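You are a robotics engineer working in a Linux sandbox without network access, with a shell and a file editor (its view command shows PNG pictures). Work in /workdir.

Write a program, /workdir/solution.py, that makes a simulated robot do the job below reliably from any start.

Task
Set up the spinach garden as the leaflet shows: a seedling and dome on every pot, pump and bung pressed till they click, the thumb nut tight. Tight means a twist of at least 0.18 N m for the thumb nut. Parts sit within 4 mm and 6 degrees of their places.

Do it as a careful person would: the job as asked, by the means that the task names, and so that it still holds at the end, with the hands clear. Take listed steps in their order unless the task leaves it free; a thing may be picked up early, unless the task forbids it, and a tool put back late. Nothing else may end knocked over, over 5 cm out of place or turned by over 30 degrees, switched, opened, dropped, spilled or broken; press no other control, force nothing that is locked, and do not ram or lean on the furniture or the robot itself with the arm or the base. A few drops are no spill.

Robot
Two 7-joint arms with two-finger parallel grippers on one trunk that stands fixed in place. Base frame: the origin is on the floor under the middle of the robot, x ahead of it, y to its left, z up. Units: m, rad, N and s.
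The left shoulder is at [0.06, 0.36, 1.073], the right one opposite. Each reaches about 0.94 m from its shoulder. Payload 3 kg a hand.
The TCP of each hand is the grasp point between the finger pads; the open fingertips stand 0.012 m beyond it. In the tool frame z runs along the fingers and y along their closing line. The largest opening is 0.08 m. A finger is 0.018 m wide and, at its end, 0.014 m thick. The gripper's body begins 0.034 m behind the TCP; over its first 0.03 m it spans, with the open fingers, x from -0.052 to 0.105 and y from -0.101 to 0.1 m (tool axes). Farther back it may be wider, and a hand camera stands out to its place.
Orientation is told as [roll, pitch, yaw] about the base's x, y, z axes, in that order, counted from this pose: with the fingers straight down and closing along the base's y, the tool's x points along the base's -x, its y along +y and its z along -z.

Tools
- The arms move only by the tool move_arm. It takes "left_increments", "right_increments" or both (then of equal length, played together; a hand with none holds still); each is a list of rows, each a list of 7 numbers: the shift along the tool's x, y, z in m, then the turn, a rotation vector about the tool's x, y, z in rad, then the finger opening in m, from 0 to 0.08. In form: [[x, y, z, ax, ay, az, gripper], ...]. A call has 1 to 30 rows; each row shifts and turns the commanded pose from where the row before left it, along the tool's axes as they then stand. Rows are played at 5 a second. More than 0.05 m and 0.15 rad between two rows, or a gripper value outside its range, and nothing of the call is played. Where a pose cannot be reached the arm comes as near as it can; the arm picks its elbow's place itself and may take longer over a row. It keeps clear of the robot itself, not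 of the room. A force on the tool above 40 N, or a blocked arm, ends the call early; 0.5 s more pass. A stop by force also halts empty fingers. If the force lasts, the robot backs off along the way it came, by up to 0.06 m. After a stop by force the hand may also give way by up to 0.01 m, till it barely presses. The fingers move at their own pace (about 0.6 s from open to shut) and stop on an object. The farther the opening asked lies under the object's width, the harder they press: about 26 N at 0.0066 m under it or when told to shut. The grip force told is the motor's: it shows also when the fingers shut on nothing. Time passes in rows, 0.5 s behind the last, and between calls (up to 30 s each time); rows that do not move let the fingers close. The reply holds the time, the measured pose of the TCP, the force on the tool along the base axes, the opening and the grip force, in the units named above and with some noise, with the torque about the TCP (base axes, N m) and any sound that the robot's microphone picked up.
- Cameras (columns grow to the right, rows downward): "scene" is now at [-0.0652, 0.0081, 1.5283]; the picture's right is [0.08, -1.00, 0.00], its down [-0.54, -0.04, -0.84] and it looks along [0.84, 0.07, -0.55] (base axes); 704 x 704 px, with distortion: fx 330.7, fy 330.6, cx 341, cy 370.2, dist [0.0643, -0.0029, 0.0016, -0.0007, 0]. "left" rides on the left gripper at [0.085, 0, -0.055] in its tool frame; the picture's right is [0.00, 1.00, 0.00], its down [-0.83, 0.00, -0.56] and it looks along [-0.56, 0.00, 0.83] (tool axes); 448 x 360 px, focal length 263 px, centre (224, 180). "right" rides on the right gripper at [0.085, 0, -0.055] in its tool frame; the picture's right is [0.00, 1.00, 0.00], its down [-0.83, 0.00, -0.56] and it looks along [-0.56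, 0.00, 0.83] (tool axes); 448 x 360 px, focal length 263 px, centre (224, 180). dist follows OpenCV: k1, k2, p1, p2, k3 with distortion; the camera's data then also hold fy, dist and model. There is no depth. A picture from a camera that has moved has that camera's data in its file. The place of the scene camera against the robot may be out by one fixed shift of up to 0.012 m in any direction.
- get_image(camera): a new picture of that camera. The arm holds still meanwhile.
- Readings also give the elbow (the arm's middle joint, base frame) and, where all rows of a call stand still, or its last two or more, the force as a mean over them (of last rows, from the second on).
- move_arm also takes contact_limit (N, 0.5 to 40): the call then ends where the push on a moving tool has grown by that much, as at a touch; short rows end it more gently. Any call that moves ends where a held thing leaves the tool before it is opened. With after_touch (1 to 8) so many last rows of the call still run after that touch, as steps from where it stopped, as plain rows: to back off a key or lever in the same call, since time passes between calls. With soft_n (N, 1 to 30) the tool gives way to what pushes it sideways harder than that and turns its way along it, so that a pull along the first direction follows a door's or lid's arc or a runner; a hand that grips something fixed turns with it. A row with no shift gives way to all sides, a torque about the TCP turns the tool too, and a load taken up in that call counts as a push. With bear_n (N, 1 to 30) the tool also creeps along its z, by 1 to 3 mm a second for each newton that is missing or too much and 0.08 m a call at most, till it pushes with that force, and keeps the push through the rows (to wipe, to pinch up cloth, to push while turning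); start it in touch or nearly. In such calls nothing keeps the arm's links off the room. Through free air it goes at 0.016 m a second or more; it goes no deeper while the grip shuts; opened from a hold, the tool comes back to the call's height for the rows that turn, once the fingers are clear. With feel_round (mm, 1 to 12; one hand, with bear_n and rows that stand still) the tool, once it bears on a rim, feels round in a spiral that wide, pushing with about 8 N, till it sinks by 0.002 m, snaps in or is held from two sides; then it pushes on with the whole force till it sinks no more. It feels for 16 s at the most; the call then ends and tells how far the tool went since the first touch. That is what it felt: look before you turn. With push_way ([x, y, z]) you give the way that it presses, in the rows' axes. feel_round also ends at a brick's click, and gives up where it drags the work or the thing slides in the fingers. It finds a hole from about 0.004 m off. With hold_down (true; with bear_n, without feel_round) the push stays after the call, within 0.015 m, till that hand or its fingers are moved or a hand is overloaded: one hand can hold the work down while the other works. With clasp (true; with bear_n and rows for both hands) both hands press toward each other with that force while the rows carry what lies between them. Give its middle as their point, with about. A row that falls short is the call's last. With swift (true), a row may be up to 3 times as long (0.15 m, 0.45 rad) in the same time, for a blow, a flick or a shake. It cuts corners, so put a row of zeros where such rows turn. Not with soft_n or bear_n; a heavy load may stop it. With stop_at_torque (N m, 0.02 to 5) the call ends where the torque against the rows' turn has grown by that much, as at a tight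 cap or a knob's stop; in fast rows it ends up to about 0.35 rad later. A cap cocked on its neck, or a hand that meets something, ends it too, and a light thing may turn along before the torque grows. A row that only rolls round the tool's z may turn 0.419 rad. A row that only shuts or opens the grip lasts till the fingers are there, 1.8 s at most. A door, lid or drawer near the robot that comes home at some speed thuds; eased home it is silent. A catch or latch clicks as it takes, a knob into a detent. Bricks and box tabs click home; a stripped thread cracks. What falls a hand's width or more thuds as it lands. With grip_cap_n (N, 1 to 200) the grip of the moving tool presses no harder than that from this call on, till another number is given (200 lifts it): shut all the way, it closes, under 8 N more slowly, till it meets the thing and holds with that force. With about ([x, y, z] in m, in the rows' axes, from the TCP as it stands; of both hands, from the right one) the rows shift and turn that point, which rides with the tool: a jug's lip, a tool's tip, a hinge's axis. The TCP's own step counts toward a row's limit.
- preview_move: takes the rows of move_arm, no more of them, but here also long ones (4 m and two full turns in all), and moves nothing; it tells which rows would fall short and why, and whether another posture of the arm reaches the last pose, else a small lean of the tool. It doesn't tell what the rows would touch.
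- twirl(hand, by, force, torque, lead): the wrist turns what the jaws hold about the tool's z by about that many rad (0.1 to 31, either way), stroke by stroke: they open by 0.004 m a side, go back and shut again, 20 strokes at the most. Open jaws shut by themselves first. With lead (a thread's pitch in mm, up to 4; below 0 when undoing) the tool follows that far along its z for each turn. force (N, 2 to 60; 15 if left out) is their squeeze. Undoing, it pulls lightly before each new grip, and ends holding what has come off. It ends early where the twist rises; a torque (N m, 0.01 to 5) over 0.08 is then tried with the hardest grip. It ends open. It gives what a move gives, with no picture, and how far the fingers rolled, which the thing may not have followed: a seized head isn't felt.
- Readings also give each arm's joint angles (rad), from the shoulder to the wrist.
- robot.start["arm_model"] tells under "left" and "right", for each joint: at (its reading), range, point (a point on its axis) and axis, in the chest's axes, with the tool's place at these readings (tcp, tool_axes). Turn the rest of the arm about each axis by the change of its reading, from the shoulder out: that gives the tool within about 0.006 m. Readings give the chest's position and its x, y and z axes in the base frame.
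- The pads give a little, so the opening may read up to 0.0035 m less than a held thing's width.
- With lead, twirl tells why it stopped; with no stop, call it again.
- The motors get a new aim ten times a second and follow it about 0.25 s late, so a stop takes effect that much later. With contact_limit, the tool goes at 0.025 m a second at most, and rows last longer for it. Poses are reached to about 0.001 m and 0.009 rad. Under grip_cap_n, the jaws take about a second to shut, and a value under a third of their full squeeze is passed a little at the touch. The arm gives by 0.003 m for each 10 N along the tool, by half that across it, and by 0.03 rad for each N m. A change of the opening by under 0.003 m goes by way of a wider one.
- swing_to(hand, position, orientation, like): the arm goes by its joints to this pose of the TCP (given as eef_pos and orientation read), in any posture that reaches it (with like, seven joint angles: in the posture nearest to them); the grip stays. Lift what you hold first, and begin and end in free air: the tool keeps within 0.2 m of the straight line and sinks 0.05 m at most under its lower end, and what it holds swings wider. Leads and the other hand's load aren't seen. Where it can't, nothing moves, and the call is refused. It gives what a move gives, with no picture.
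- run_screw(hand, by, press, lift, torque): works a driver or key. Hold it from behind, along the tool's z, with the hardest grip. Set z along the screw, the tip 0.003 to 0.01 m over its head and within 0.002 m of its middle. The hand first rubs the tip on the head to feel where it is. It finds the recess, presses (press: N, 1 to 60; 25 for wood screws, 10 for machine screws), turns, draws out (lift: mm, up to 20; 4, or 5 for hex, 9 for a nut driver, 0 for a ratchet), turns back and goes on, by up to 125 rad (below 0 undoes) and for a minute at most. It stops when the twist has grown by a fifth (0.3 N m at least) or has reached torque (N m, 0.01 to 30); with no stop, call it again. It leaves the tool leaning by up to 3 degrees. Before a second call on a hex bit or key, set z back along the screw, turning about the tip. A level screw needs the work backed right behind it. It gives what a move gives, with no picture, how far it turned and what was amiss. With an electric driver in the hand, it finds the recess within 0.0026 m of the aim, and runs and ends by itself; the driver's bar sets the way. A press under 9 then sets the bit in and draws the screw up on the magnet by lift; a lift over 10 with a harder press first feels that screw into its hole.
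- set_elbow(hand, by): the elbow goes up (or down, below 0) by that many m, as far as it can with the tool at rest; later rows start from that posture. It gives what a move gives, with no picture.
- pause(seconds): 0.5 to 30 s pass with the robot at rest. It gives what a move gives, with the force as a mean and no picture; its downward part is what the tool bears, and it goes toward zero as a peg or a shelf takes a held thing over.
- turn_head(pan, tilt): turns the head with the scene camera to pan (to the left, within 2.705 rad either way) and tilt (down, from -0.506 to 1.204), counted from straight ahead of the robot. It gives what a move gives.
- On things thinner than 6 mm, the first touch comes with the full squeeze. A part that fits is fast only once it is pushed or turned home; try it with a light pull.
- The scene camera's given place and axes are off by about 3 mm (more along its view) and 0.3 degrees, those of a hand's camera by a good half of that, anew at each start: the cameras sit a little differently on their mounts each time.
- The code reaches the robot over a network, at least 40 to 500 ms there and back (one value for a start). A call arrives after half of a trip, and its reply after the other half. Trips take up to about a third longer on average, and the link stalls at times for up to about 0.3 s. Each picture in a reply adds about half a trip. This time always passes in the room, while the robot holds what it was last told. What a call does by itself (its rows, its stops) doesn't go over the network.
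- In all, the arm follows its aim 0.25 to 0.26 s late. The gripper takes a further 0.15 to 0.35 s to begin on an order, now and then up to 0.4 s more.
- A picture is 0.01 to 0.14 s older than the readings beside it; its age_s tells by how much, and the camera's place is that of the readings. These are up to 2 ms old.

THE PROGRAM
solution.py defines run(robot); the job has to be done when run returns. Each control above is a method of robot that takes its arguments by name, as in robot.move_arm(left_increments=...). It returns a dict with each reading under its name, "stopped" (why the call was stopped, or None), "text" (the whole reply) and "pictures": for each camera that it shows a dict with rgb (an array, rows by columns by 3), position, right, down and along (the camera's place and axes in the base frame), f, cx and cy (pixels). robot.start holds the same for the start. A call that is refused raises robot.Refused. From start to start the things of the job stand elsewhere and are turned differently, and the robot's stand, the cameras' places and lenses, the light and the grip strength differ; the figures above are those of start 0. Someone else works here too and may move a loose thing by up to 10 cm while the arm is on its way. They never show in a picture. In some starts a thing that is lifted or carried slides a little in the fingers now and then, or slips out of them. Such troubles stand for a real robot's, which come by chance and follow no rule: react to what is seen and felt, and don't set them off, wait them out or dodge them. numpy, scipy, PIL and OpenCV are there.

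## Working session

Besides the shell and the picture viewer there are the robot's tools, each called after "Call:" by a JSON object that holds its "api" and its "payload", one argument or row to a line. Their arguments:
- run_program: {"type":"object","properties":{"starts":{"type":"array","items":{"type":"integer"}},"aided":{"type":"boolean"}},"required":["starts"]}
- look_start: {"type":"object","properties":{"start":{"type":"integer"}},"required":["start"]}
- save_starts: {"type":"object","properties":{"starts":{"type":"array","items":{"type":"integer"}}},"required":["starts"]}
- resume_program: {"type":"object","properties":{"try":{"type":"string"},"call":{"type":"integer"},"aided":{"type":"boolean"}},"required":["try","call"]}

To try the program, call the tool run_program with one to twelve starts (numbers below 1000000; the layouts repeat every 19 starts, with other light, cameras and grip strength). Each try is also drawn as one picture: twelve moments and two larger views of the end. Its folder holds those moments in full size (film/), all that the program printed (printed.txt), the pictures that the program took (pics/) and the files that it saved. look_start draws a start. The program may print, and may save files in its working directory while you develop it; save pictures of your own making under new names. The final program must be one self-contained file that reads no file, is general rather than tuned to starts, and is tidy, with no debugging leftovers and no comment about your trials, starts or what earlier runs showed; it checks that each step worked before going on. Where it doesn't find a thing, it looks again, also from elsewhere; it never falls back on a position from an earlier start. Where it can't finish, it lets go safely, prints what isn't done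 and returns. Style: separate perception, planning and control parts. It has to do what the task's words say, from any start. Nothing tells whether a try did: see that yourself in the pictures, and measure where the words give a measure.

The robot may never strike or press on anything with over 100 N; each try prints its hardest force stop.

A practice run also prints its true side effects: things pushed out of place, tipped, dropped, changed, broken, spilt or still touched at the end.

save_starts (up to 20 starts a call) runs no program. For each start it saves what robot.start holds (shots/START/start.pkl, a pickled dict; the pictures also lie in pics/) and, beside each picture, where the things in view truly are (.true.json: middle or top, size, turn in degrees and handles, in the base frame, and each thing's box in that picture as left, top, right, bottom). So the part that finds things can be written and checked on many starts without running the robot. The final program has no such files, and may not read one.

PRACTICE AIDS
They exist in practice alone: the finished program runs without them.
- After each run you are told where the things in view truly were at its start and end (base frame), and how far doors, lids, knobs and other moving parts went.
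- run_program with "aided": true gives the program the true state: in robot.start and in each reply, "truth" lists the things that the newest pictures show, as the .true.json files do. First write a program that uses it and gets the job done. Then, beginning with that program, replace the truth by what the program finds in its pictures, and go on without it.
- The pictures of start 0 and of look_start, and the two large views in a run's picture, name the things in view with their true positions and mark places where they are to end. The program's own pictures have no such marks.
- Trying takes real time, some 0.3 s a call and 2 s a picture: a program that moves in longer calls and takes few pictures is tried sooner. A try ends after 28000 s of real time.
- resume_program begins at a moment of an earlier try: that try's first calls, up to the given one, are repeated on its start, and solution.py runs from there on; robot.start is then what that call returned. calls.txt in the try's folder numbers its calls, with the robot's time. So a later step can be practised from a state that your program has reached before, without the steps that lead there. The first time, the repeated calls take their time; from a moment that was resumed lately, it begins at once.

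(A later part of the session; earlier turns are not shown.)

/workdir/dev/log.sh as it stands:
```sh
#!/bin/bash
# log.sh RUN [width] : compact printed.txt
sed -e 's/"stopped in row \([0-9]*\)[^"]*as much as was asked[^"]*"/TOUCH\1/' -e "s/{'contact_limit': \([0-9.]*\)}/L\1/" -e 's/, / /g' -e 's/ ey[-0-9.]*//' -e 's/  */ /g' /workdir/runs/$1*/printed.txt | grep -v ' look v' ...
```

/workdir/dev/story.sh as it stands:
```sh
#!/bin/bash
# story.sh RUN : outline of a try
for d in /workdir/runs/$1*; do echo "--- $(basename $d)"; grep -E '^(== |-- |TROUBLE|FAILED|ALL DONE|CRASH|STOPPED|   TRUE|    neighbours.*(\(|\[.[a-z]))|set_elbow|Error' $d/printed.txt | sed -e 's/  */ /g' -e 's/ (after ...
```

Call:
{"api": "run_program", "payload": {
  "starts": [200,201,202,203,204,205,206,207],
  "aided": true
}}

```text
start 200: the program ran to its end; ended at 1364 s after 625 calls; force stops 0; side effects: none; picture: runs/047_start200/film.png
truly, at the start (base frame, m): garden tank middle [0.837, -0.013, 0.778], turned -106.0 degrees; planting deck middle [0.699, 0.348, 0.77], turned -93.0 degrees; net pot middle [0.616, -0.21, 0.77], turned -90.0 degrees; spinach seedling middle [0.683, -0.211, 0.781], turned -90.0 degrees; seedling dome middle [0.751, -0.211, 0.773], turned -90.0 degrees; net pot middle [0.616, -0.278, 0.77], turned -90.0 degrees; spinach seedling middle [0.683, -0.279, 0.781], turned -90.0 degrees; seedling dome middle [0.751, -0.279, 0.773], turned -90.0 degrees; net pot middle [0.616, -0.346, 0.77], turned -90.0 degrees; spinach seedling middle [0.683, -0.347, 0.781], turned -90.0 degrees; seedling dome middle [0.751, -0.347, 0.773], turned -90.0 degrees; net pot middle [0.615, -0.414, 0.77], turned -90.0 degrees; spinach seedling middle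 [0.682, -0.415, 0.781], turned -90.0 degrees; seedling dome middle [0.75, -0.415, 0.773], turned -90.0 degrees; level stick middle [0.819, -0.211, 0.781], turned -90.0 degrees; lamp post middle [0.886, -0.313, 0.85], turned -90.0 degrees
truly, at the end (base frame, m): garden tank middle [0.662, -0.025, 0.778], turned -91.0 degrees; planting deck middle [0.647, -0.025, 0.82], turned -91.0 degrees; net pot middle [0.669, 0.058, 0.804], turned -91.0 degrees; spinach seedling middle [0.669, 0.058, 0.819], turned -91.0 degrees; seedling dome middle [0.67, 0.058, 0.842], turned -91.0 degrees; net pot middle [0.668, 0.003, 0.804], turned -91.0 degrees; spinach seedling middle [0.668, 0.003, 0.819], turned -93.0 degrees; seedling dome middle [0.669, 0.003, 0.842], turned -91.0 degrees; net pot middle [0.667, -0.054, 0.804], turned -91.0 degrees; spinach seedling middle [0.667, -0.053, 0.819], turned -91.0 degrees; seedling dome middle [0.667, -0.054, 0.842], turned -92.0 degrees; net pot middle [0.666, -0.109, 0.804], turned -76.0 degrees; spinach seedling middle [0.667, -0.108, 0.819], turned -91.0 degrees; seedling dome middle [0.666, -0.109, 0.842], turned -91.0 degrees; level stick middle [0.61, 0.05, 0.797], turned -170.0 degrees; lamp post middle [0.733, -0.027, 0.868], turned -91.0 degrees
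=================================================================================================================================================================================================================================================================================================================================================================================================================================================================================================================================================================================================================================================================================================================================================================================================================================================================================================================================================================================================================================================================================================================================================================================================================================================================================================================================================================================================================================================================================================================================================================================================================================================================================================================================================================================================================================================================================================================================================================================================================================================================
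pump DROPPED at 0.33 #20; pump it slipped out of the fingers #39; pump the fingers met something beside it #56; pump the fingers met something beside it #64; pump the fingers met something beside it #69; pump the fingers met something beside it #76; pump the fingers met something beside it #81; level stick DROPPED at 0.32 #144; bung DROPPED at 0.27 #218; pot 2 DROPPED at 0.70 #269; seedling 2 DROPPED at 0.57 #349; dome 3 DROPPED at 0.56 #443; thumb nut DROPPED at 0.44 #530; tight 0.0 0.25 #612; ALL DONE #625

start 201: the program ran to its end; ended at 3979 s after 901 calls; force stops 0; side effects: none; picture: runs/047_start201/film.png
truly, at the start (base frame, m): garden tank middle [0.843, 0.012, 0.778], turned -98.0 degrees; planting deck middle [0.687, 0.354, 0.77], turned -86.0 degrees; net pot middle [0.602, -0.198, 0.77], turned -90.0 degrees; spinach seedling middle [0.669, -0.198, 0.781], turned -90.0 degrees; seedling dome middle [0.737, -0.197, 0.773], turned -90.0 degrees; net pot middle [0.603, -0.266, 0.77], turned -90.0 degrees; spinach seedling middle [0.669, -0.266, 0.781], turned -90.0 degrees; seedling dome middle [0.737, -0.265, 0.773], turned -90.0 degrees; net pot middle [0.603, -0.334, 0.77], turned -90.0 degrees; spinach seedling middle [0.67, -0.334, 0.781], turned -90.0 degrees; seedling dome middle [0.738, -0.333, 0.773], turned -90.0 degrees; net pot middle [0.604, -0.402, 0.77], turned -90.0 degrees; spinach seedling middle [0.671, -0.402, 0.781], turned -90.0 degrees; seedling dome middle [0.739, -0.401, 0.773], turned -90.0 degrees; level stick middle [0.805, -0.197, 0.781], turned -90.0 degrees; lamp post middle [0.873, -0.298, 0.85], turned -90.0 degrees
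truly, at the end (base frame, m): garden tank middle [0.647, -0.013, 0.778], turned -89.0 degrees; planting deck middle [0.632, -0.014, 0.82], turned -89.0 degrees; net pot middle [0.65, 0.07, 0.804], turned -89.0 degrees; spinach seedling middle [0.65, 0.07, 0.819], turned -89.0 degrees; seedling dome middle [0.65, 0.07, 0.842], turned -89.0 degrees; net pot middle [0.651, 0.015, 0.804], turned -99.0 degrees; spinach seedling middle [0.651, 0.014, 0.819], turned -136.0 degrees; seedling dome middle [0.651, 0.016, 0.842], turned -89.0 degrees; net pot middle [0.652, -0.041, 0.804], turned -88.0 degrees; spinach seedling middle [0.652, -0.041, 0.819], turned -89.0 degrees; seedling dome middle [0.653, -0.042, 0.842], turned -144.0 degrees; net pot middle [0.654, -0.097, 0.804], turned -89.0 degrees; spinach seedling middle [0.654, -0.096, 0.819], turned -89.0 degrees; seedling dome middle [0.653, -0.097, 0.842], turned -89.0 degrees; level stick middle [0.592, 0.06, 0.797], turned -97.0 degrees; lamp post middle [0.718, -0.012, 0.868], turned -89.0 degrees
===============================================================================================================================================================================================================================================================================================================================================================================================================================================================================================================================================================================================================================================================================================================================================================================================================================================================================================================================================================================================================================================================================================================================================================================================================================================================================================================================================================================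===================================================================================================================================================================================================================================================================================================================================================================================================================================================================================================================================
pump DROPPED at 0.66 #21; level stick DROPPED at 0.19 #68; bung DROPPED at 0.25 #181; pot 2 DROPPED at 0.46 #303; seedling 2 DROPPED at 0.84 #383; dome 3 DROPPED at 0.69 #479; dome 3 the right arm did not get where it was sent (stopped in row 16 (right hand): the arm was blocked (forearm on something outside); the commanded pose is now the measured one) #514; dome 3 it is nowhere to be seen #573; dome 3 it is nowhere to be seen #596; dome 3 it is nowhere to be seen #619; dome 3 it is nowhere to be seen #644; dome 3 it is nowhere to be seen #668; dome 3 it is nowhere to be seen #692; thumb nut DROPPED at 0.21 #808; tight 0.0 0.28 #888; ALL DONE #901

start 202: the program ran to its end; ended at 2019 s after 339 calls; force stops 0; side effects: none; picture: runs/047_start202/film.png
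truly, at the start (base frame, m): garden tank middle [0.85, 0.053, 0.778], turned -90.0 degrees; planting deck middle [0.669, 0.351, 0.77], turned -90.0 degrees; net pot middle [0.62, -0.173, 0.77], turned -90.0 degrees; spinach seedling middle [0.687, -0.173, 0.781], turned -90.0 degrees; seedling dome middle [0.755, -0.173, 0.773], turned -90.0 degrees; net pot middle [0.62, -0.241, 0.77], turned -90.0 degrees; spinach seedling middle [0.687, -0.241, 0.781], turned -90.0 degrees; seedling dome middle [0.755, -0.241, 0.773], turned -90.0 degrees; net pot middle [0.62, -0.309, 0.77], turned -90.0 degrees; spinach seedling middle [0.687, -0.309, 0.781], turned -90.0 degrees; seedling dome middle [0.755, -0.309, 0.773], turned -90.0 degrees; net pot middle [0.62, -0.377, 0.77], turned -90.0 degrees; spinach seedling middle [0.687, -0.377, 0.781], turned -90.0 degrees; seedling dome middle [0.755, -0.377, 0.773], turned -90.0 degrees; level stick middle [0.823, -0.173, 0.781], turned -90.0 degrees; lamp post middle [0.89, -0.275, 0.85], turned -90.0 degrees
truly, at the end (base frame, m): garden tank middle [0.667, 0.011, 0.778], turned -90.0 degrees; planting deck middle [0.651, 0.01, 0.82], turned -90.0 degrees; net pot middle [0.62, -0.173, 0.77], turned -90.0 degrees; spinach seedling middle [0.687, -0.173, 0.781], turned -90.0 degrees; seedling dome middle [0.755, -0.173, 0.773], turned -90.0 degrees; net pot middle [0.62, -0.241, 0.77], turned -90.0 degrees; spinach seedling middle [0.687, -0.241, 0.781], turned -90.0 degrees; seedling dome middle [0.755, -0.241, 0.773], turned -90.0 degrees; net pot middle [0.62, -0.309, 0.77], turned -90.0 degrees; spinach seedling middle [0.687, -0.309, 0.781], turned -90.0 degrees; seedling dome middle [0.755, -0.309, 0.773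], turned -90.0 degrees; net pot middle [0.62, -0.377, 0.77], turned -90.0 degrees; spinach seedling middle [0.687, -0.377, 0.781], turned -90.0 degrees; seedling dome middle [0.755, -0.377, 0.773], turned -90.0 degrees; level stick middle [0.613, 0.085, 0.797], turned -148.0 degrees; lamp post middle [0.89, -0.275, 0.85], turned -90.0 degrees
====================================================================================================================================================================================================================================================================================================================================================================================================================================================================================================================================================================================================================================================================================================================================================================================================================================================================================================================================================================================================================================================================================================================================================================================================================================================================================================================================================================================================================================================================================================================================================================================================================================================================================================================================================================================================================================================================================================================================================================================================================================================================
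pump DROPPED at 0.76 #20; level stick DROPPED at 0.62 #73; level stick the fingers did not close on it #84; bung DROPPED at 0.95 #197; bung it is nowhere to be seen #218; bung it is nowhere to be seen #231; bung it is nowhere to be seen #246; bung it is nowhere to be seen #259; bung it is nowhere to be seen #275; bung it is nowhere to be seen #288; bung it is nowhere to be seen #303; bung it is nowhere to be seen #316; bung it is nowhere to be seen #332; Stopped at the bung: it is nowhere to be seen. #338

start 203: the program ran to its end; ended at 1613 s after 687 calls; force stops 0; side effects: none; picture: runs/047_start203/film.png
truly, at the start (base frame, m): garden tank middle [0.8, 0.026, 0.778], turned -94.0 degrees; planting deck middle [0.702, 0.323, 0.77], turned -90.0 degrees; net pot middle [0.62, -0.173, 0.77], turned -90.0 degrees; spinach seedling middle [0.687, -0.173, 0.781], turned -90.0 degrees; seedling dome middle [0.755, -0.173, 0.773], turned -90.0 degrees; net pot middle [0.62, -0.241, 0.77], turned -90.0 degrees; spinach seedling middle [0.687, -0.241, 0.781], turned -90.0 degrees; seedling dome middle [0.755, -0.241, 0.773], turned -90.0 degrees; net pot middle [0.62, -0.309, 0.77], turned -90.0 degrees; spinach seedling middle [0.687, -0.309, 0.781], turned -90.0 degrees; seedling dome middle [0.755, -0.309, 0.773], turned -90.0 degrees; net pot middle [0.62, -0.377, 0.77], turned -90.0 degrees; spinach seedling middle [0.687, -0.377, 0.781], turned -90.0 degrees; seedling dome middle [0.755, -0.377, 0.773], turned -90.0 degrees; level stick middle [0.823, -0.173, 0.781], turned -90.0 degrees; lamp post middle [0.89, -0.275, 0.85], turned -90.0 degrees
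truly, at the end (base frame, m): garden tank middle [0.668, 0.013, 0.778], turned -90.0 degrees; planting deck middle [0.653, 0.013, 0.82], turned -90.0 degrees; net pot middle [0.673, 0.097, 0.804], turned -90.0 degrees; spinach seedling middle [0.673, 0.098, 0.819], turned -91.0 degrees; seedling dome middle [0.673, 0.098, 0.842], turned -90.0 degrees; net pot middle [0.673, 0.042, 0.804], turned -90.0 degrees; spinach seedling middle [0.674, 0.042, 0.819], turned -138.0 degrees; seedling dome middle [0.674, 0.042, 0.842], turned -90.0 degrees; net pot middle [0.673, -0.014, 0.804], turned -90.0 degrees; spinach seedling middle [0.673, -0.013, 0.819], turned -90.0 degrees; seedling dome middle [0.672, -0.015, 0.842], turned -90.0 degrees; net pot middle [0.673, -0.07, 0.804], turned -88.0 degrees; spinach seedling middle [0.673, -0.069, 0.819], turned -89.0 degrees; seedling dome middle [0.673, -0.07, 0.842], turned -82.0 degrees; level stick middle [0.615, 0.087, 0.797], turned 76.0 degrees; lamp post middle [0.739, 0.013, 0.868], turned -90.0 degrees
/0.0 ey-0.31 q[0.1, 1.1, -1.5] 
ALL DONE
The garden is set up.
================================================================================================================================================================================================================================================================================================================================================================================================================================================================================================================================================================================================================================================================================================================================================================================================================================================================================================================================================================================================================================================================================================================================================================================================================================================================================================================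====================================================================================================================================================================================================================================================================================================================================================================================================================================================================================================================================================================================================================================================================================================================================================================================================================================================================
pump it slipped out of the fingers #19; pump DROPPED at 0.60 #29; level stick DROPPED at 0.64 #89; bung DROPPED at 0.46 #175; pot 2 DROPPED at 0.40 #294; seedling 2 DROPPED at 0.97 #372; seedling 2 the fingers met something beside it #397; dome 3 DROPPED at 0.37 #500; thumb nut DROPPED at 0.17 #592; tight 0.0 0.24 #674; ALL DONE #687

start 204: the program ran to its end; ended at 2019 s after 270 calls; force stops 0; side effects: none; picture: runs/047_start204/film.png
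truly, at the start (base frame, m): garden tank middle [0.837, 0.052, 0.778], turned -89.0 degrees; planting deck middle [0.692, 0.356, 0.77], turned -91.0 degrees; net pot middle [0.603, -0.204, 0.77], turned -81.0 degrees; spinach seedling middle [0.669, -0.193, 0.781], turned -81.0 degrees; seedling dome middle [0.736, -0.182, 0.773], turned -81.0 degrees; net pot middle [0.614, -0.271, 0.77], turned -81.0 degrees; spinach seedling middle [0.68, -0.261, 0.781], turned -81.0 degrees; seedling dome middle [0.747, -0.25, 0.773], turned -81.0 degrees; net pot middle [0.625, -0.338, 0.77], turned -81.0 degrees; spinach seedling middle [0.691, -0.328, 0.781], turned -81.0 degrees; seedling dome middle [0.758, -0.317, 0.773], turned -81.0 degrees; net pot middle [0.636, -0.406, 0.77], turned -81.0 degrees; spinach seedling middle [0.702, -0.395, 0.781], turned -81.0 degrees; seedling dome middle [0.769, -0.384, 0.773], turned -81.0 degrees; level stick middle [0.803, -0.171, 0.781], turned -81.0 degrees; lamp post middle [0.886, -0.261, 0.85], turned -81.0 degrees
truly, at the end (base frame, m): garden tank middle [0.667, -0.014, 0.778], turned -87.0 degrees; planting deck middle [0.652, -0.015, 0.82], turned -87.0 degrees; net pot middle [0.605, -0.204, 0.77], turned -81.0 degrees; spinach seedling middle [0.671, -0.194, 0.781], turned -81.0 degrees; seedling dome middle [0.733, -0.18, 0.773], turned -78.0 degrees; net pot middle [0.615, -0.271, 0.77], turned -81.0 degrees; spinach seedling middle [0.681, -0.261, 0.781], turned -81.0 degrees; seedling dome middle [0.749, -0.251, 0.773], turned -81.0 degrees; net pot middle [0.626, -0.339, 0.77], turned -81.0 degrees; spinach seedling middle [0.692, -0.328, 0.781], turned -81.0 degrees; seedling dome middle [0.759, -0.318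, 0.773], turned -81.0 degrees; net pot middle [0.636, -0.406, 0.77], turned -81.0 degrees; spinach seedling middle [0.702, -0.395, 0.781], turned -81.0 degrees; seedling dome middle [0.769, -0.385, 0.773], turned -81.0 degrees; lamp post middle [0.887, -0.264, 0.85], turned -81.0 degrees; grow light hood middle [0.87, 0.352, 0.757], turned -91.0 degrees
=========================================================================================================================================================================================================================================================================================================================================================================================================================================================================================================================================================================================================================================================================================================================================================================================================================================================================================================================================================================================================================================================================================================================================================================================================================================================================================================================================================================================================================================================================================================================================================================================================================================================================================================================================================================================================================================================================================================================================================================================================================================================================
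pump DROPPED at 0.47 #20; level stick DROPPED at 0.98 #135; level stick it is nowhere to be seen #150; level stick it is nowhere to be seen #165; level stick it is nowhere to be seen #178; level stick it is nowhere to be seen #193; level stick it is nowhere to be seen #206; level stick it is nowhere to be seen #221; level stick it is nowhere to be seen #234; level stick it is nowhere to be seen #250; level stick it is nowhere to be seen #263; Stopped at the level stick: it is nowhere to be seen. #269

start 205: the program ran to its end; ended at 554 s after 213 calls; force stops 0; side effects: none; picture: runs/047_start205/film.png
truly, at the start (base frame, m): garden tank middle [0.84, 0.02, 0.778], turned -90.0 degrees; planting deck middle [0.682, 0.32, 0.77], turned -94.0 degrees; net pot middle [0.607, -0.156, 0.77], turned -90.0 degrees; spinach seedling middle [0.674, -0.157, 0.781], turned -90.0 degrees; seedling dome middle [0.742, -0.157, 0.773], turned -90.0 degrees; net pot middle [0.606, -0.224, 0.77], turned -90.0 degrees; spinach seedling middle [0.673, -0.225, 0.781], turned -90.0 degrees; seedling dome middle [0.741, -0.225, 0.773], turned -90.0 degrees; net pot middle [0.606, -0.292, 0.77], turned -90.0 degrees; spinach seedling middle [0.673, -0.293, 0.781], turned -90.0 degrees; seedling dome middle [0.741, -0.293, 0.773], turned -90.0 degrees; net pot middle [0.605, -0.36, 0.77], turned -90.0 degrees; spinach seedling middle [0.672, -0.361, 0.781], turned -90.0 degrees; seedling dome middle [0.74, -0.361, 0.773], turned -90.0 degrees; level stick middle [0.81, -0.157, 0.781], turned -90.0 degrees; lamp post middle [0.876, -0.26, 0.85], turned -90.0 degrees
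truly, at the end (base frame, m): garden tank middle [0.632, 0.029, 0.778], turned -92.0 degrees; planting deck middle [0.616, 0.029, 0.82], turned -92.0 degrees; net pot middle [0.607, -0.156, 0.77], turned -90.0 degrees; spinach seedling middle [0.674, -0.157, 0.781], turned -90.0 degrees; seedling dome middle [0.742, -0.157, 0.773], turned -90.0 degrees; net pot middle [0.606, -0.224, 0.77], turned -90.0 degrees; spinach seedling middle [0.673, -0.225, 0.781], turned -90.0 degrees; seedling dome middle [0.741, -0.225, 0.773], turned -90.0 degrees; net pot middle [0.606, -0.292, 0.77], turned -90.0 degrees; net pot middle [0.605, -0.36, 0.77], turned -90.0 degrees; level stick middle [0.761, 0.05, 0.748], turned -150.0 degrees; lamp post middle [0.876, -0.26, 0.85], turned -90.0 degrees; grow light hood middle [0.859, 0.307, 0.757], turned -94.0 degrees; water pump middle [0.581, 0.03, 0.77], turned 88.0 degrees; filler bung middle [0.809, -0.225, 0.758], turned -90.0 degrees; brown potting board middle [0.767, 0.314, 0.748], turned -94.0 degrees
======================================================================================================================================================================================================================================================================================================================================================================================================================================================================================================================================================================================================================================================================================================================================================================================================================================================================================================================================================================================================================================================================================================================================================================================================================================================================================================================================================================================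=====================================================================================================================================================================================================================================================================================================================================================================================================================================================================================================================================================================
pump DROPPED at 0.86 #22; level stick DROPPED at 0.58 #127; level stick the fingers met something beside it #150; level stick the fingers met something beside it #155; level stick the fingers met something beside it #160; level stick the fingers met something beside it #165; level stick the fingers met something beside it #171; level stick the fingers met something beside it #177; level stick the fingers met something beside it #183; level stick the fingers met something beside it #189; level stick the fingers met something beside it #206; Stopped at the level stick: the fingers met something beside it. #212

start 206: the program ran to its end; ended at 1655 s after 778 calls; force stops 0; side effects: none; picture: runs/047_start206/film.png
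truly, at the start (base frame, m): garden tank middle [0.865, 0.029, 0.778], turned -94.0 degrees; planting deck middle [0.667, 0.366, 0.77], turned -100.0 degrees; net pot middle [0.618, -0.177, 0.77], turned -92.0 degrees; spinach seedling middle [0.685, -0.179, 0.781], turned -92.0 degrees; seedling dome middle [0.753, -0.181, 0.773], turned -92.0 degrees; net pot middle [0.616, -0.245, 0.77], turned -92.0 degrees; spinach seedling middle [0.683, -0.247, 0.781], turned -92.0 degrees; seedling dome middle [0.751, -0.249, 0.773], turned -92.0 degrees; net pot middle [0.614, -0.313, 0.77], turned -92.0 degrees; spinach seedling middle [0.681, -0.315, 0.781], turned -92.0 degrees; seedling dome middle [0.749, -0.317, 0.773], turned -92.0 degrees; net pot middle [0.611, -0.381, 0.77], turned -92.0 degrees; spinach seedling middle [0.678, -0.383, 0.781], turned -92.0 degrees; seedling dome middle [0.746, -0.385, 0.773], turned -92.0 degrees; level stick middle [0.821, -0.183, 0.781], turned -92.0 degrees; lamp post middle [0.885, -0.287, 0.85], turned -92.0 degrees
truly, at the end (base frame, m): garden tank middle [0.634, 0.007, 0.778], turned -93.0 degrees; planting deck middle [0.618, 0.007, 0.82], turned -93.0 degrees; net pot middle [0.641, 0.09, 0.804], turned -94.0 degrees; spinach seedling middle [0.642, 0.091, 0.819], turned -49.0 degrees; seedling dome middle [0.641, 0.09, 0.842], turned -78.0 degrees; net pot middle [0.639, 0.034, 0.804], turned -92.0 degrees; spinach seedling middle [0.639, 0.035, 0.819], turned -93.0 degrees; seedling dome middle [0.638, 0.035, 0.842], turned -93.0 degrees; net pot middle [0.635, -0.021, 0.804], turned -93.0 degrees; spinach seedling middle [0.635, -0.02, 0.819], turned -92.0 degrees; seedling dome middle [0.635, -0.02, 0.842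], turned -138.0 degrees; net pot middle [0.634, -0.077, 0.804], turned -93.0 degrees; spinach seedling middle [0.635, -0.076, 0.819], turned -93.0 degrees; seedling dome middle [0.634, -0.076, 0.842], turned -93.0 degrees; level stick middle [0.583, 0.084, 0.797], turned -170.0 degrees; lamp post middle [0.704, 0.003, 0.868], turned -93.0 degrees
======================================================================================================================================================================================================================================================================================================================================================================================================================================================================================================================================================================================================================================================================================================================================================================================================================================================================================================================================================================================================================================================================================================================================================================================================================================================================================================================================================================================================================================================================================================================================================================================================================================================================================================================================================================================================================================================================================================================================
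pump DROPPED at 0.54 #20; pump the right arm did not get where it was sent (stopped in row 7 (right hand): the arm was blocked (forearm on something outside); the commanded pose is now the measured one) #41; pump it slipped out of the fingers #68; pump it slipped out of the fingers #79; pump it slipped out of the fingers #138; level stick DROPPED at 0.53 #194; bung DROPPED at 0.28 #293; pot 2 DROPPED at 0.48 #360; seedling 2 DROPPED at 0.30 #437; dome 3 DROPPED at 0.62 #526; dome 3 the fingers did not close on it #537; dome 3 the fingers did not close on it #557; thumb nut DROPPED at 0.30 #684; tight 0.0 0.26 #765; ALL DONE #778

start 207: the program ran to its end; ended at 2565 s after 851 calls; force stops 0; side effects: none; picture: runs/047_start207/film.png
truly, at the start (base frame, m): garden tank middle [0.865, 0.038, 0.778], turned -95.0 degrees; planting deck middle [0.691, 0.334, 0.77], turned -88.0 degrees; net pot middle [0.605, -0.19, 0.77], turned -84.0 degrees; spinach seedling middle [0.672, -0.183, 0.781], turned -84.0 degrees; seedling dome middle [0.739, -0.175, 0.773], turned -84.0 degrees; net pot middle [0.613, -0.258, 0.77], turned -84.0 degrees; spinach seedling middle [0.679, -0.25, 0.781], turned -84.0 degrees; seedling dome middle [0.747, -0.243, 0.773], turned -84.0 degrees; net pot middle [0.62, -0.325, 0.77], turned -84.0 degrees; spinach seedling middle [0.687, -0.318, 0.781], turned -84.0 degrees; seedling dome middle [0.754, -0.31, 0.773], turned -84.0 degrees; net pot middle [0.628, -0.393, 0.77], turned -84.0 degrees; spinach seedling middle [0.694, -0.386, 0.781], turned -84.0 degrees; seedling dome middle [0.762, -0.378, 0.773], turned -84.0 degrees; level stick middle [0.807, -0.168, 0.781], turned -84.0 degrees; lamp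 post middle [0.885, -0.261, 0.85], turned -84.0 degrees
truly, at the end (base frame, m): garden tank middle [0.663, -0.001, 0.778], turned -88.0 degrees; planting deck middle [0.648, -0.001, 0.82], turned -88.0 degrees; net pot middle [0.665, 0.083, 0.804], turned -89.0 degrees; spinach seedling middle [0.666, 0.083, 0.819], turned -88.0 degrees; seedling dome middle [0.665, 0.083, 0.842], turned -153.0 degrees; net pot middle [0.667, 0.027, 0.804], turned -32.0 degrees; spinach seedling middle [0.667, 0.027, 0.819], turned 11.0 degrees; seedling dome middle [0.667, 0.027, 0.842], turned -90.0 degrees; net pot middle [0.669, -0.028, 0.804], turned -88.0 degrees; spinach seedling middle [0.668, -0.027, 0.819], turned -86.0 degrees; seedling dome middle [0.669, -0.028, 0.842], turned -13.0 degrees; net pot middle [0.672, -0.085, 0.804], turned -88.0 degrees; spinach seedling middle [0.671, -0.084, 0.819], turned -88.0 degrees; seedling dome middle [0.673, -0.086, 0.842], turned -88.0 degrees; level stick middle [0.606, 0.072, 0.797], turned 161.0 degrees; lamp post middle [0.733, 0.001, 0.868], turned -88.0 degrees
==================================================================================================================================================================================================================================================================================================================================================================================================================================================================================================================================================================================================================================================================================================================================================================================================================================================================================================================================================================================================================================================================================================================================================================================================================================================================================================================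=========================================================================================================================================================================================================================================================================================================================================================================================================================================================================================================================================================================================================================================================
pump DROPPED at 0.51 #20; pump it could not be found for sure #80; level stick DROPPED at 0.29 #176; bung DROPPED at 0.75 #263; pot 2 DROPPED at 0.71 #337; seedling 2 DROPPED at 0.32 #465; dome 3 DROPPED at 0.53 #593; thumb nut DROPPED at 0.54 #703; thumb nut the right arm did not get where it was sent (stopped in row 3 (right hand): the arm was blocked (forearm on something outside); the commanded pose is now the measured one) #711; thumb nut the right arm did not get where it was sent (out of reach) #715; thumb nut the fingers met something beside it #720; tight 1.0 0.25 #838; ALL DONE #851
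```

```bash
cd /workdir; for s in 201 206 207; do echo "=== $s"; bash dev/log.sh 047_start$s 230 | grep -B7 -A3 'was blocked (forearm' | grep -v '^TROUBLE' | cut -c1-200 | head -16; done
```

```text
=== 201
 search r180 0.3s dome: [646.8 29.5 866.9] y0.3 t0.0 d[-68.3 161.8 106.9] m0.43 v1.00
 search r180 7.6s dome: [ 843.7 -243.2 798.9] y-59.1 t90.0 d[ 128.6 -110.9 38.9] m0.51 v1.00
 search r180 0.2s dome: [651.9 33.8 916.9] y0.0 t180.0 d[-63.2 166.1 156.9] m0.50 v1.00
 search r180 7.0s dome: [595.8 -86.5 830.1] y76.1 t25.8 d[-119.3 45.8 70.1] m0.57 v1.00
 search r180 9.1s dome: [ 806.8 -142.9 766.8] y-96.3 t57.3 d[ 91.7 -10.6 6.8] m0.54 v1.00
 search r180 7.7s dome: [548. -79.9 851. ] y87.5 t114.6 d[-167.1 52.4 91. ] m0.45 v1.00
 #514 t1322.5 r 18 p[460.1 -390.2 1000.5] o[0.0 -0.001 -0.073] F[0.3 -0.1 -0.6] M[0.03 0.02 -0.06] w80.3/0.1 q[-0.4 0.9 0.3] ['the right forearm leant on something up to 38 N' 'hardest press of base t
 #515 t1323.3 r 1 p[460.1 -389.8 1031.8] o[0.0 -0.003 -0.075] F[0.4 0.0 0.4] M[0.01 -0.03 0.02] w80.3/0.2 q[-0.4 1.0 0.3] ['hardest press of base trunk or arm so far: 33 N' 'stops so far: 1']
-- hover #515 [0.02 0.8 0. ] z 38 w 42.2 part [ 560.4 -417. 766.6] y1.3 t67.7 [False 0 0]
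 #516 t1327.0 r 6 p[556.5 -408.4 1031.8] o[-0.002 0.571 -0.009] F[-1.2 -0.7 0.1] M[0.02 -0.01 -0.01] w56.0/0.0 q[0.2 1.7 -0.3] ['hardest press of base trunk or arm so far: 33 N' 'stops so far: 1']
=== 206
 #36 t114.6 r 16 p[818.7 -382.6 796.5] o[0.0 -0.002 0.787] F[-0.05 0.19 -1.08] M[-0.02 0.04 0.01] w29.8/34.6 q[-0.0 0.9 -0.8] 
 #37 t119.2 r 30 L2 p[818.7 -382.7 771.5] o[0.0 -0.002 0.787] F[-0.9 -0.3 0.3] M[0.0 0.0 0.0] w29.8/35.2 q[-0.0 0.9 -0.8] [TOUCH20]
 #38 t120.3 r 1 {'grip_cap_n': 200} p[818.7 -382.8 771.5] o[0.0 -0.002 0.787] F[0.17 -0.27 0.21] M[-0.03 -0.01 0.0] w53.7/0.0 q[-0.0 0.9 -0.8] 
 #39 t122.0 r 4 p[818.2 -382.8 843.8] o[0.0 -0.002 0.787] F[0.6 -0.1 0.0] M[-0.01 0.02 0.0] w53.7/0.1 q[-0.0 1.0 -0.8] 
-- hover #39 [ 3.93 0.8 -0. ] z 25 w 29.7 part [ 829.5 -371.9 767.6] y-45.1 t90.0 [False 0 0]
 #40 t127.5 r 21 p[814.3 -387.3 852.4] o[0.004 0.517 2.803] F[-0.6 -0.2 -0.4] M[0.0 0.03 0.02] w43.6/0.0 q[-0.7 0.3 -2.2] 
 #41 t130.3 r 8 p[813.3 -385.0 853.4] o[0.007 0.656 -2.901] F[0.0 -0.2 -0.2] M[0.01 -0.03 0.0] w43.6/0.0 q[-0.7 0.0 -3.0] ['the right forearm leant on something up to 72 N' 'stops so far: 1' 'stopped 
 #42 t131.4 r 2 p[813.6 -385.1 899.5] o[0.009 0.654 -2.901] F[0.3 -0.2 -0.4] M[0.01 0.0 0.02] w43.6/0.0 q[-0.7 0.1 -3.0] ['stops so far: 1']
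-- hover #42 [ 0.79 -0.25 0. ] z 25 w 29.7 part [ 829.5 -371.9 767.6] y-45.1 t90.0 [False 0 0]
 #43 t134.2 r 9 p[812.6 -386.5 922.4] o[0.005 0.337 2.476] F[0.2 -0.7 1.3] M[-0.01 0.01 -0.01] w43.6/0.3 q[-0.5 0.7 -2.2] ['stops so far: 1']
--
seen thumb nut [-3.7 0.3 0. ] 0.0 0.81 1.0
 fit lamp: [636.5 8.5 939.4] y-5.1 t1.7 d[ 0.3 2.3 -0.3] m0.94 v0.87
seen lamp [-1.2 2.4 -2. ] 1.7 0.94 0.87
 #778 t1655.0 r 18 p[675.5 -262.6 1030.7] o[0.0 0.0 1.569] F[0.41 -0.04 -0.01] M[-0.03 -0.03 -0.04] w80.1/0.3 q[0.0 1.1 -1.4] ['stops so far: 1']
ALL DONE
=== 207
 #709 t2227.4 r 12 p[764.0 -196.6 826.0] o[-0.002 -0.301 -0.08] F[0.3 0.13 -0.03] M[0.03 0.0 -0.03] w42.8/0.0 q[0.2 0.4 0.2] 
 fit thumb nut: [ 766.4 -197. 748. ] y6.4 t0.0 d[ 0.5 -0.1 0. ] m0.76 v1.00
 search r7 0.1s thumb nut: [ 766.4 -197. 748. ] y6.4 t0.0 d[ 0.5 -0.1 0. ] m0.76 v1.00
 fit thumb nut: [ 766.1 -197.4 764. ] y0.0 t180.0 d[ 0.1 -0.5 0. ] m0.36 v1.00
 search r7 0.0s thumb nut: [ 769.9 -196.7 764. ] y0.0 t180.0 d[4. 0.2 0. ] m0.63 v1.00
 fallen2 thumb nut: [ 766.2 -197. 748. ] y6.4 t0.0 d[-0.2 0. 0. ] m0.90 v1.00
 #711 t2231.1 r 3 p[767.1 -207.4 808.3] o[0.007 -0.319 -0.089] F[-0.5 -0.4 0.3] M[-0.02 0.0 0.01] w42.8/0.1 q[0.2 0.3 0.2] ['the right forearm leant on something up to 47 N' 'hardest press of base tru
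 #712 t2232.8 r 3 p[766.8 -207.5 897.9] o[0.005 -0.318 -0.087] F[0.2 -0.1 -0.5] M[-0.01 0.01 -0.01] w42.8/0.0 q[0.2 0.5 0.2] ['hardest press of base trunk or arm so far: 47 N' 'stops so far: 1']
-- hover #712 [-0.08 -0.3 0. ] z 17 w 28.8 part [ 766.2 -197. 748. ] y6.4 t0.0 [False 0 0]
 #713 t2235.4 r 6 p[765.5 -197.1 825.9] o[0.003 -0.302 -0.089] F[-0.02 0.2 -0.11] M[-0.01 0.02 0.03] w42.8/0.0 q[0.2 0.4 0.2] ['hardest press of base trunk or arm so far: 47 N' 'stops so far: 1']
```

```bash
cd /workdir; bash dev/story.sh 047_start200 170 | head -40; bash dev/story.sh 047_start206 170 | head -40
```

```text
--- 047_start200
== pump #11
-- hover #11 [-0. -0. -0.] z 44 w 9.8 part [ 819.2 -415. 748. ] y-0.1 t0.0 [False, 0, 0]
TROUBLE pump DROPPED at 0.33
-- hover #21 [ 0. -0. -0.] z 44 w 9.8 part [ 818.4 -414.9 748. ] y0.3 t0.0 [False, 0, 0]
-- hunt #23
 neighbours [] lost ['bung']
-- hover #29 [-1.28 0.58 0.25] z 44 w 9.8 part [ 815.1 -308.3 758.9] y-77.8 t35.8 [False, 0, 12]
-- set_down #38
TROUBLE pump it slipped out of the fingers
-- hover #40 [-1.27 0.58 0.25] z 44 w 9.8 part [ 814.5 -308.2 758.9] y-77.2 t35.8 [False, 0, 17]
-- hunt #42
 neighbours [] lost ['bung']
-- hover #49 [-0.43 -0.36 -0.42] z 44 w 9.8 part [ 824.3 -325. 759.8] y-9.9 t23.2 [False, 0, 3]
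-- hover #52 [-0.26 -0.36 -0.65] z 44 w 9.8 part [ 825.2 -331.6 759. ] y-15.9 t35.1 [False, 1, 19]
TROUBLE pump the fingers met something beside it
-- hover #57 [2.88 0.36 0.65] z 44 w 9.8 part [ 825.2 -331.6 759. ] y-15.9 t35.1 [False, 14, 46]
TROUBLE pump the fingers met something beside it
-- hover #65 [3.35 0.03 0.56] z 44 w 9.8 part [ 825.1 -331.4 759. ] y-16.0 t35.1 [False, 25, 115]
TROUBLE pump the fingers met something beside it
-- hover #70 [ 0.2 -0.03 -0.56] z 44 w 9.8 part [ 825. -331.4 759. ] y-16.4 t35.1 [False, 26, 118]
TROUBLE pump the fingers met something beside it
-- hover #77 [ 0.91 0.27 -0.23] z 44 w 9.8 part [ 825. -332. 759.] y-15.7 t35.1 [False, 62, 135]
TROUBLE pump the fingers met something beside it
-- hover #82 [2.54 0.58 0.61] z 44 w 9.8 part [ 824.8 -331.3 759. ] y-16.3 t35.1 [False, 90, 173]
-- hover #84 [ 3.67 -0.15 0.42] z 44 w 9.8 part [ 825.2 -332.1 759. ] y-16.6 t35.1 [False, 84, 203]
-- set_down #92
-- hover #97 [ 3.34 -0. -0. ] z 44 w 9.8 part [ 819. -415. 748.] y-157.3 t0.0 [False, 0, 0]
== level stick #135
-- hover #135 [-0. -0.15 -0. ] z 64 w 18.4 part [ 819.4 -211. 748. ] y-0.1 t0.0 [False, 0, 0]
TROUBLE level stick DROPPED at 0.32
-- hover #145 [-0. -0.15 -0. ] z 64 w 18.4 part [ 818.6 -210.7 748. ] y-0.1 t0.0 [False, 0, 0]
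 TRUE level stick [0.813, -0.134, 0.748] -72.0 85
-- hunt #147
 TRUE level stick [0.813, -0.134, 0.748] -72.0 85
-- hover #149 [2.08 0. 0. ] z 57 w 18.9 part [ 816.8 -166.5 743.9] y93.7 t84.8 [False, 0, 31]
 TRUE level stick [0.813, -0.134, 0.748] -72.0 85
-- hover #151 [ 2.08 0.3 -0. ] z 25 w 8.4 part [ 815.3 -167. 746.2] y93.3 t85.3 [False, 0, 17]
 TRUE level stick [0.813, -0.134, 0.748] -72.0 85
 TRUE level stick [0.811, -0.136, 0.748] 1.0 85
--- 047_start206
== pump #11
-- hover #11 [-0.03 0. 0. ] z 44 w 9.8 part [ 814.3 -387.3 748. ] y-1.7 t0.0 [False, 0, 0]
TROUBLE pump DROPPED at 0.54
-- hover #21 [-0.02 0. 0. ] z 44 w 9.8 part [ 814.4 -387.5 748. ] y-1.3 t0.0 [False, 0, 0]
-- hunt #23
 neighbours [('dome 1', [-18.0, 8.0])] lost []
-- hover #27 [0.41 0. 0. ] z 15 w 29.7 part [ 803.9 -198.7 767.6] y-66.7 t90.0 [False, 0, 2]
-- set_down #35
-- hover #39 [ 3.93 0.8 -0. ] z 25 w 29.7 part [ 829.5 -371.9 767.6] y-45.1 t90.0 [False, 0, 0]
TROUBLE pump the right arm did not get where it was sent (stopped in row 7 (right hand): the arm was blocked (forearm on something outside); the commanded pose is now the
-- hover #42 [ 0.79 -0.25 0. ] z 25 w 29.7 part [ 829.5 -371.9 767.6] y-45.1 t90.0 [False, 0, 0]
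-- set_down #51
-- hover #57 [3.14 0.32 0. ] z 44 w 9.8 part [822.5 -42.3 740.3] y-179.9 t1.1 [False, 0, 0]
TROUBLE pump it slipped out of the fingers
-- hover #69 [3.13 0.32 0. ] z 44 w 9.8 part [822.1 -50.5 740.3] y179.4 t1.1 [False, 0, 0]
TROUBLE pump it slipped out of the fingers
-- hover #80 [3.21 0.32 0. ] z 44 w 9.8 part [821.8 -47.2 740.3] y-176.2 t1.1 [False, 0, 0]
-- hunt #83
-- hover #88 [-0.99 0. 0. ] z 15 w 40.0 part [645.5 67. 762.7] y-57.5 t88.6 [False, 0, 0]
-- set_down #96
-- move_tank #96 [834.1 -2.9 740. ] y-2.9 t0.0
-- hover #112 [1.57 0.8 0. ] z 25 w 39.9 part [634.3 -14.4 754.7] y89.7 t90.0 [False, 0, 0]
-- set_down #121
 #124 t328.1 r set_elbow {'by': 0.1} p[634.6, 8.0, 806.8] o[0.002, -0.368, 1.573] F[-0.6, 0.0, -0.1] M[0.0, -0.03, -0.02] w39.6/34.7 ey-0.25 q[0.4, 0.5, -1.4] ['right han
 #126 t330.9 r set_elbow {'by': 0.1} p[634.2, 7.3, 791.8] o[0.004, -0.604, 1.565] F[0.4, -0.7, -0.5] M[0.01, -0.03, 0.01] w39.6/35.2 ey-0.27 q[0.8, 0.4, -1.8] ['right han
-- hover #129 [ 1.57 -0. -0. ] z 44 w 9.8 part [634.3 7.4 740. ] y89.7 t0.0 [False, 0, 0]
TROUBLE pump it slipped out of the fingers
-- hover #139 [ 1.57 -0. -0. ] z 44 w 9.8 part [634.6 3.9 740. ] y89.9 t0.0 [False, 0, 0]
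-- move_tank #147 [644.3 6.9 740. ] y-2.9 t0.0
== level stick #185
-- hover #185 [-0.03 -0.15 0. ] z 64 w 18.4 part [ 820.5 -183.3 748. ] y-1.7 t0.0 [False, 0, 0]
TROUBLE level stick DROPPED at 0.53
-- hover #195 [-0.03 -0.15 0. ] z 64 w 18.4 part [ 820.3 -184.3 748. ] y-1.7 t0.0 [False, 0, 0]
 TRUE level stick [0.789, -0.027, 0.748] -154.0 85
-- hunt #197
 TRUE level stick [0.789, -0.027, 0.748] -154.0 85
-- move_tank #199 [615. 6.9 740. ] y-2.9 t0.0
 TRUE level stick [0.789, -0.027, 0.748] -154.0 85
-- hover #211 [3.34 0.3 0. ] z 32 w 64.4 part [796.6 -57.6 743.9] y101.3 t84.8 [False, 6, 6]
```

```bash
cd /workdir; grep -h -B3 -A1 'forearm leant' runs/047_start20{1,6,7}/printed.txt | grep -v '^    ' | cut -c1-420; grep -h -E '^  #(509|51[0-3]) ' runs/047_start201/printed.txt | cut -c1-220; grep -l 'leant on' runs/0[34]*/printed.txt; ls runs/047_start201/film
```

```text
  #514 t1322.5 r 18  p[460.1, -390.2, 1000.5] o[0.0, -0.001, -0.073] F[0.3, -0.1, -0.6] M[0.03, 0.02, -0.06] w80.3/0.1 ey-0.47 q[-0.4, 0.9, 0.3] ['the right forearm leant on something, up to 38 N', 'hardest press of base, trunk or arm so far: 33 N', 'stops so far: 1', 'stopped in row 16 (right hand): the arm was blocked (forearm on something outside); the commanded pose is now the measured one']
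TROUBLE dome 3 the right arm did not get where it was sent (stopped in row 16 (right hand): the arm was blocked (forearm on something outside); the commanded pose is now the measured one)
--
  #39 t122.0 r 4  p[818.2, -382.8, 843.8] o[0.0, -0.002, 0.787] F[0.6, -0.1, 0.0] M[-0.01, 0.02, 0.0] w53.7/0.1 ey-0.37 q[-0.0, 1.0, -0.8] 
-- hover #39 [ 3.93  0.8  -0.  ] z 25 w 29.7 part [ 829.5 -371.9  767.6] y-45.1 t90.0 [False, 0, 0]
  #40 t127.5 r 21  p[814.3, -387.3, 852.4] o[0.004, 0.517, 2.803] F[-0.6, -0.2, -0.4] M[0.0, 0.03, 0.02] w43.6/0.0 ey-0.39 q[-0.7, 0.3, -2.2] 
  #41 t130.3 r 8  p[813.3, -385.0, 853.4] o[0.007, 0.656, -2.901] F[0.0, -0.2, -0.2] M[0.01, -0.03, 0.0] w43.6/0.0 ey-0.47 q[-0.7, 0.0, -3.0] ['the right forearm leant on something, up to 72 N', 'stops so far: 1', 'stopped in row 7 (right hand): the arm was blocked (forearm on something outside); the commanded pose is now the measured one']
TROUBLE pump the right arm did not get where it was sent (stopped in row 7 (right hand): the arm was blocked (forearm on something outside); the commanded pose is now the measured one)
--
  #711 t2231.1 r 3  p[767.1, -207.4, 808.3] o[0.007, -0.319, -0.089] F[-0.5, -0.4, 0.3] M[-0.02, 0.0, 0.01] w42.8/0.1 ey-0.25 q[0.2, 0.3, 0.2] ['the right forearm leant on something, up to 47 N', 'hardest press of base, trunk or arm so far: 47 N', 'stops so far: 1', 'stopped in row 3 (right hand): the arm was blocked (forearm on something outside); the commanded pose is now the measured one']
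TROUBLE thumb nut the right arm did not get where it was sent (stopped in row 3 (right hand): the arm was blocked (forearm on something outside); the commanded pose is now the measured one)
--
  #715 t2237.9 r 3  p[770.2, -197.8, 792.5] o[0.003, -0.311, -0.087] F[-0.5, -0.1, -0.2] M[0.01, 0.02, -0.04] w42.8/0.1 ey-0.25 q[0.2, 0.4, 0.2] ['the right forearm leant on something, up to 30 N', 'hardest press of base, trunk or arm so far: 47 N', 'stops so far: 1']
TROUBLE thumb nut the right arm did not get where it was sent (out of reach)
  #716 t2239.9 r 3  p[766.2, -196.6, 894.2] o[-0.002, -0.3, -0.082] F[1.2, 0.5, 0.3] M[-0.01, 0.01, 0.02] w42.8/0.0 ey-0.26 q[0.1, 0.5, 0.3] ['the right forearm leant on something, up to 27 N', 'hardest press of base, trunk or arm so far: 47 N', 'stops so far: 1']
-- hover #716 [-0.08 -0.3   0.  ] z 17 w 28.8 part [ 766.8 -196.9  748. ] y6.4 t0.0 [False, 0, 0]
--
  #719 t2245.2 r 3  p[767.9, -198.4, 784.7] o[0.002, -0.302, -0.087] F[0.1, -0.8, 0.4] M[-0.01, 0.07, -0.02] w42.8/0.0 ey-0.25 q[0.2, 0.3, 0.2] ['the right forearm leant on something, up to 28 N', 'hardest press of base, trunk or arm so far: 47 N', 'stops so far: 1']
  #720 t2248.2 r 5 {'contact_limit': 3.0} p[771.1, -206.2, 786.8] o[0.011, -0.321, -0.095] F[0.6, 0.2, 0.1] M[-0.04, 0.0, 0.0] w42.8/0.0 ey-0.25 q[0.2, 0.3, 0.2] ['the right forearm leant on something, up to 41 N', 'hardest press of base, trunk or arm so far: 47 N', 'stops so far: 2', 'stopped in row 5 (right hand): the arm was blocked (forearm on something outside); the commanded pose is now the measured one']
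TROUBLE thumb nut the fingers met something beside it
  #721 t2249.8 r 3  p[768.6, -209.1, 899.8] o[0.009, -0.318, -0.094] F[0.7, -0.3, -1.8] M[-0.01, -0.02, 0.0] w42.8/0.1 ey-0.26 q[0.1, 0.5, 0.3] ['the right forearm leant on something, up to 7 N', 'hardest press of base, trunk or arm so far: 47 N', 'stops so far: 2']
  #722 t2255.5 r 22  p[674.9, -270.0, 1029.7] o[-0.005, -0.002, 1.569] F[-0.15, 0.11, 0.22] M[-0.02, 0.0, 0.04] w79.9/0.1 ey-0.33 q[0.0, 1.0, -1.4] ['hardest press of base, trunk or arm so far: 47 N', 'stops so far: 2']
  #509 look v509r tool-reading [-0.31  0.16  0.09] [-0.3  0.1  0.5]
  #510 t1251.8 r 18  p[713.9, -249.9, 1001.9] o[-0.005, 0.002, 1.571] F[0.08, 0.01, 0.02] M[-0.05, 0.01, 0.03] w80.3/0.1 ey-0.30 q[0.1, 1.0, -1.5] 
  #511 look v511r tool-reading [-0.19  0.09 -0.27] [-0.   0.5  0.3]
  #512 t1288.0 r 28  p[671.3, -21.9, 1001.4] o[0.0, 0.0, -1.195] F[-0.55, 0.1, 0.19] M[-0.02, -0.01, -0.05] w80.3/0.0 ey-0.19 q[0.4, 1.2, 1.5] 
  #513 look v513r tool-reading [0.22 0.31 0.2 ] [-1.  -0.6  1.1]
runs/033_start112/printed.txt
runs/043_start5/printed.txt
runs/046_start131/printed.txt
runs/047_start201/printed.txt
runs/047_start206/printed.txt
runs/047_start207/printed.txt
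00_0s.png
01_53s.png
02_144s.png
03_300s.png
04_466s.png
05_904s.png
06_1165s.png
07_1688s.png
08_2172s.png
09_2720s.png
10_3775s.png
11_3979s.png
```

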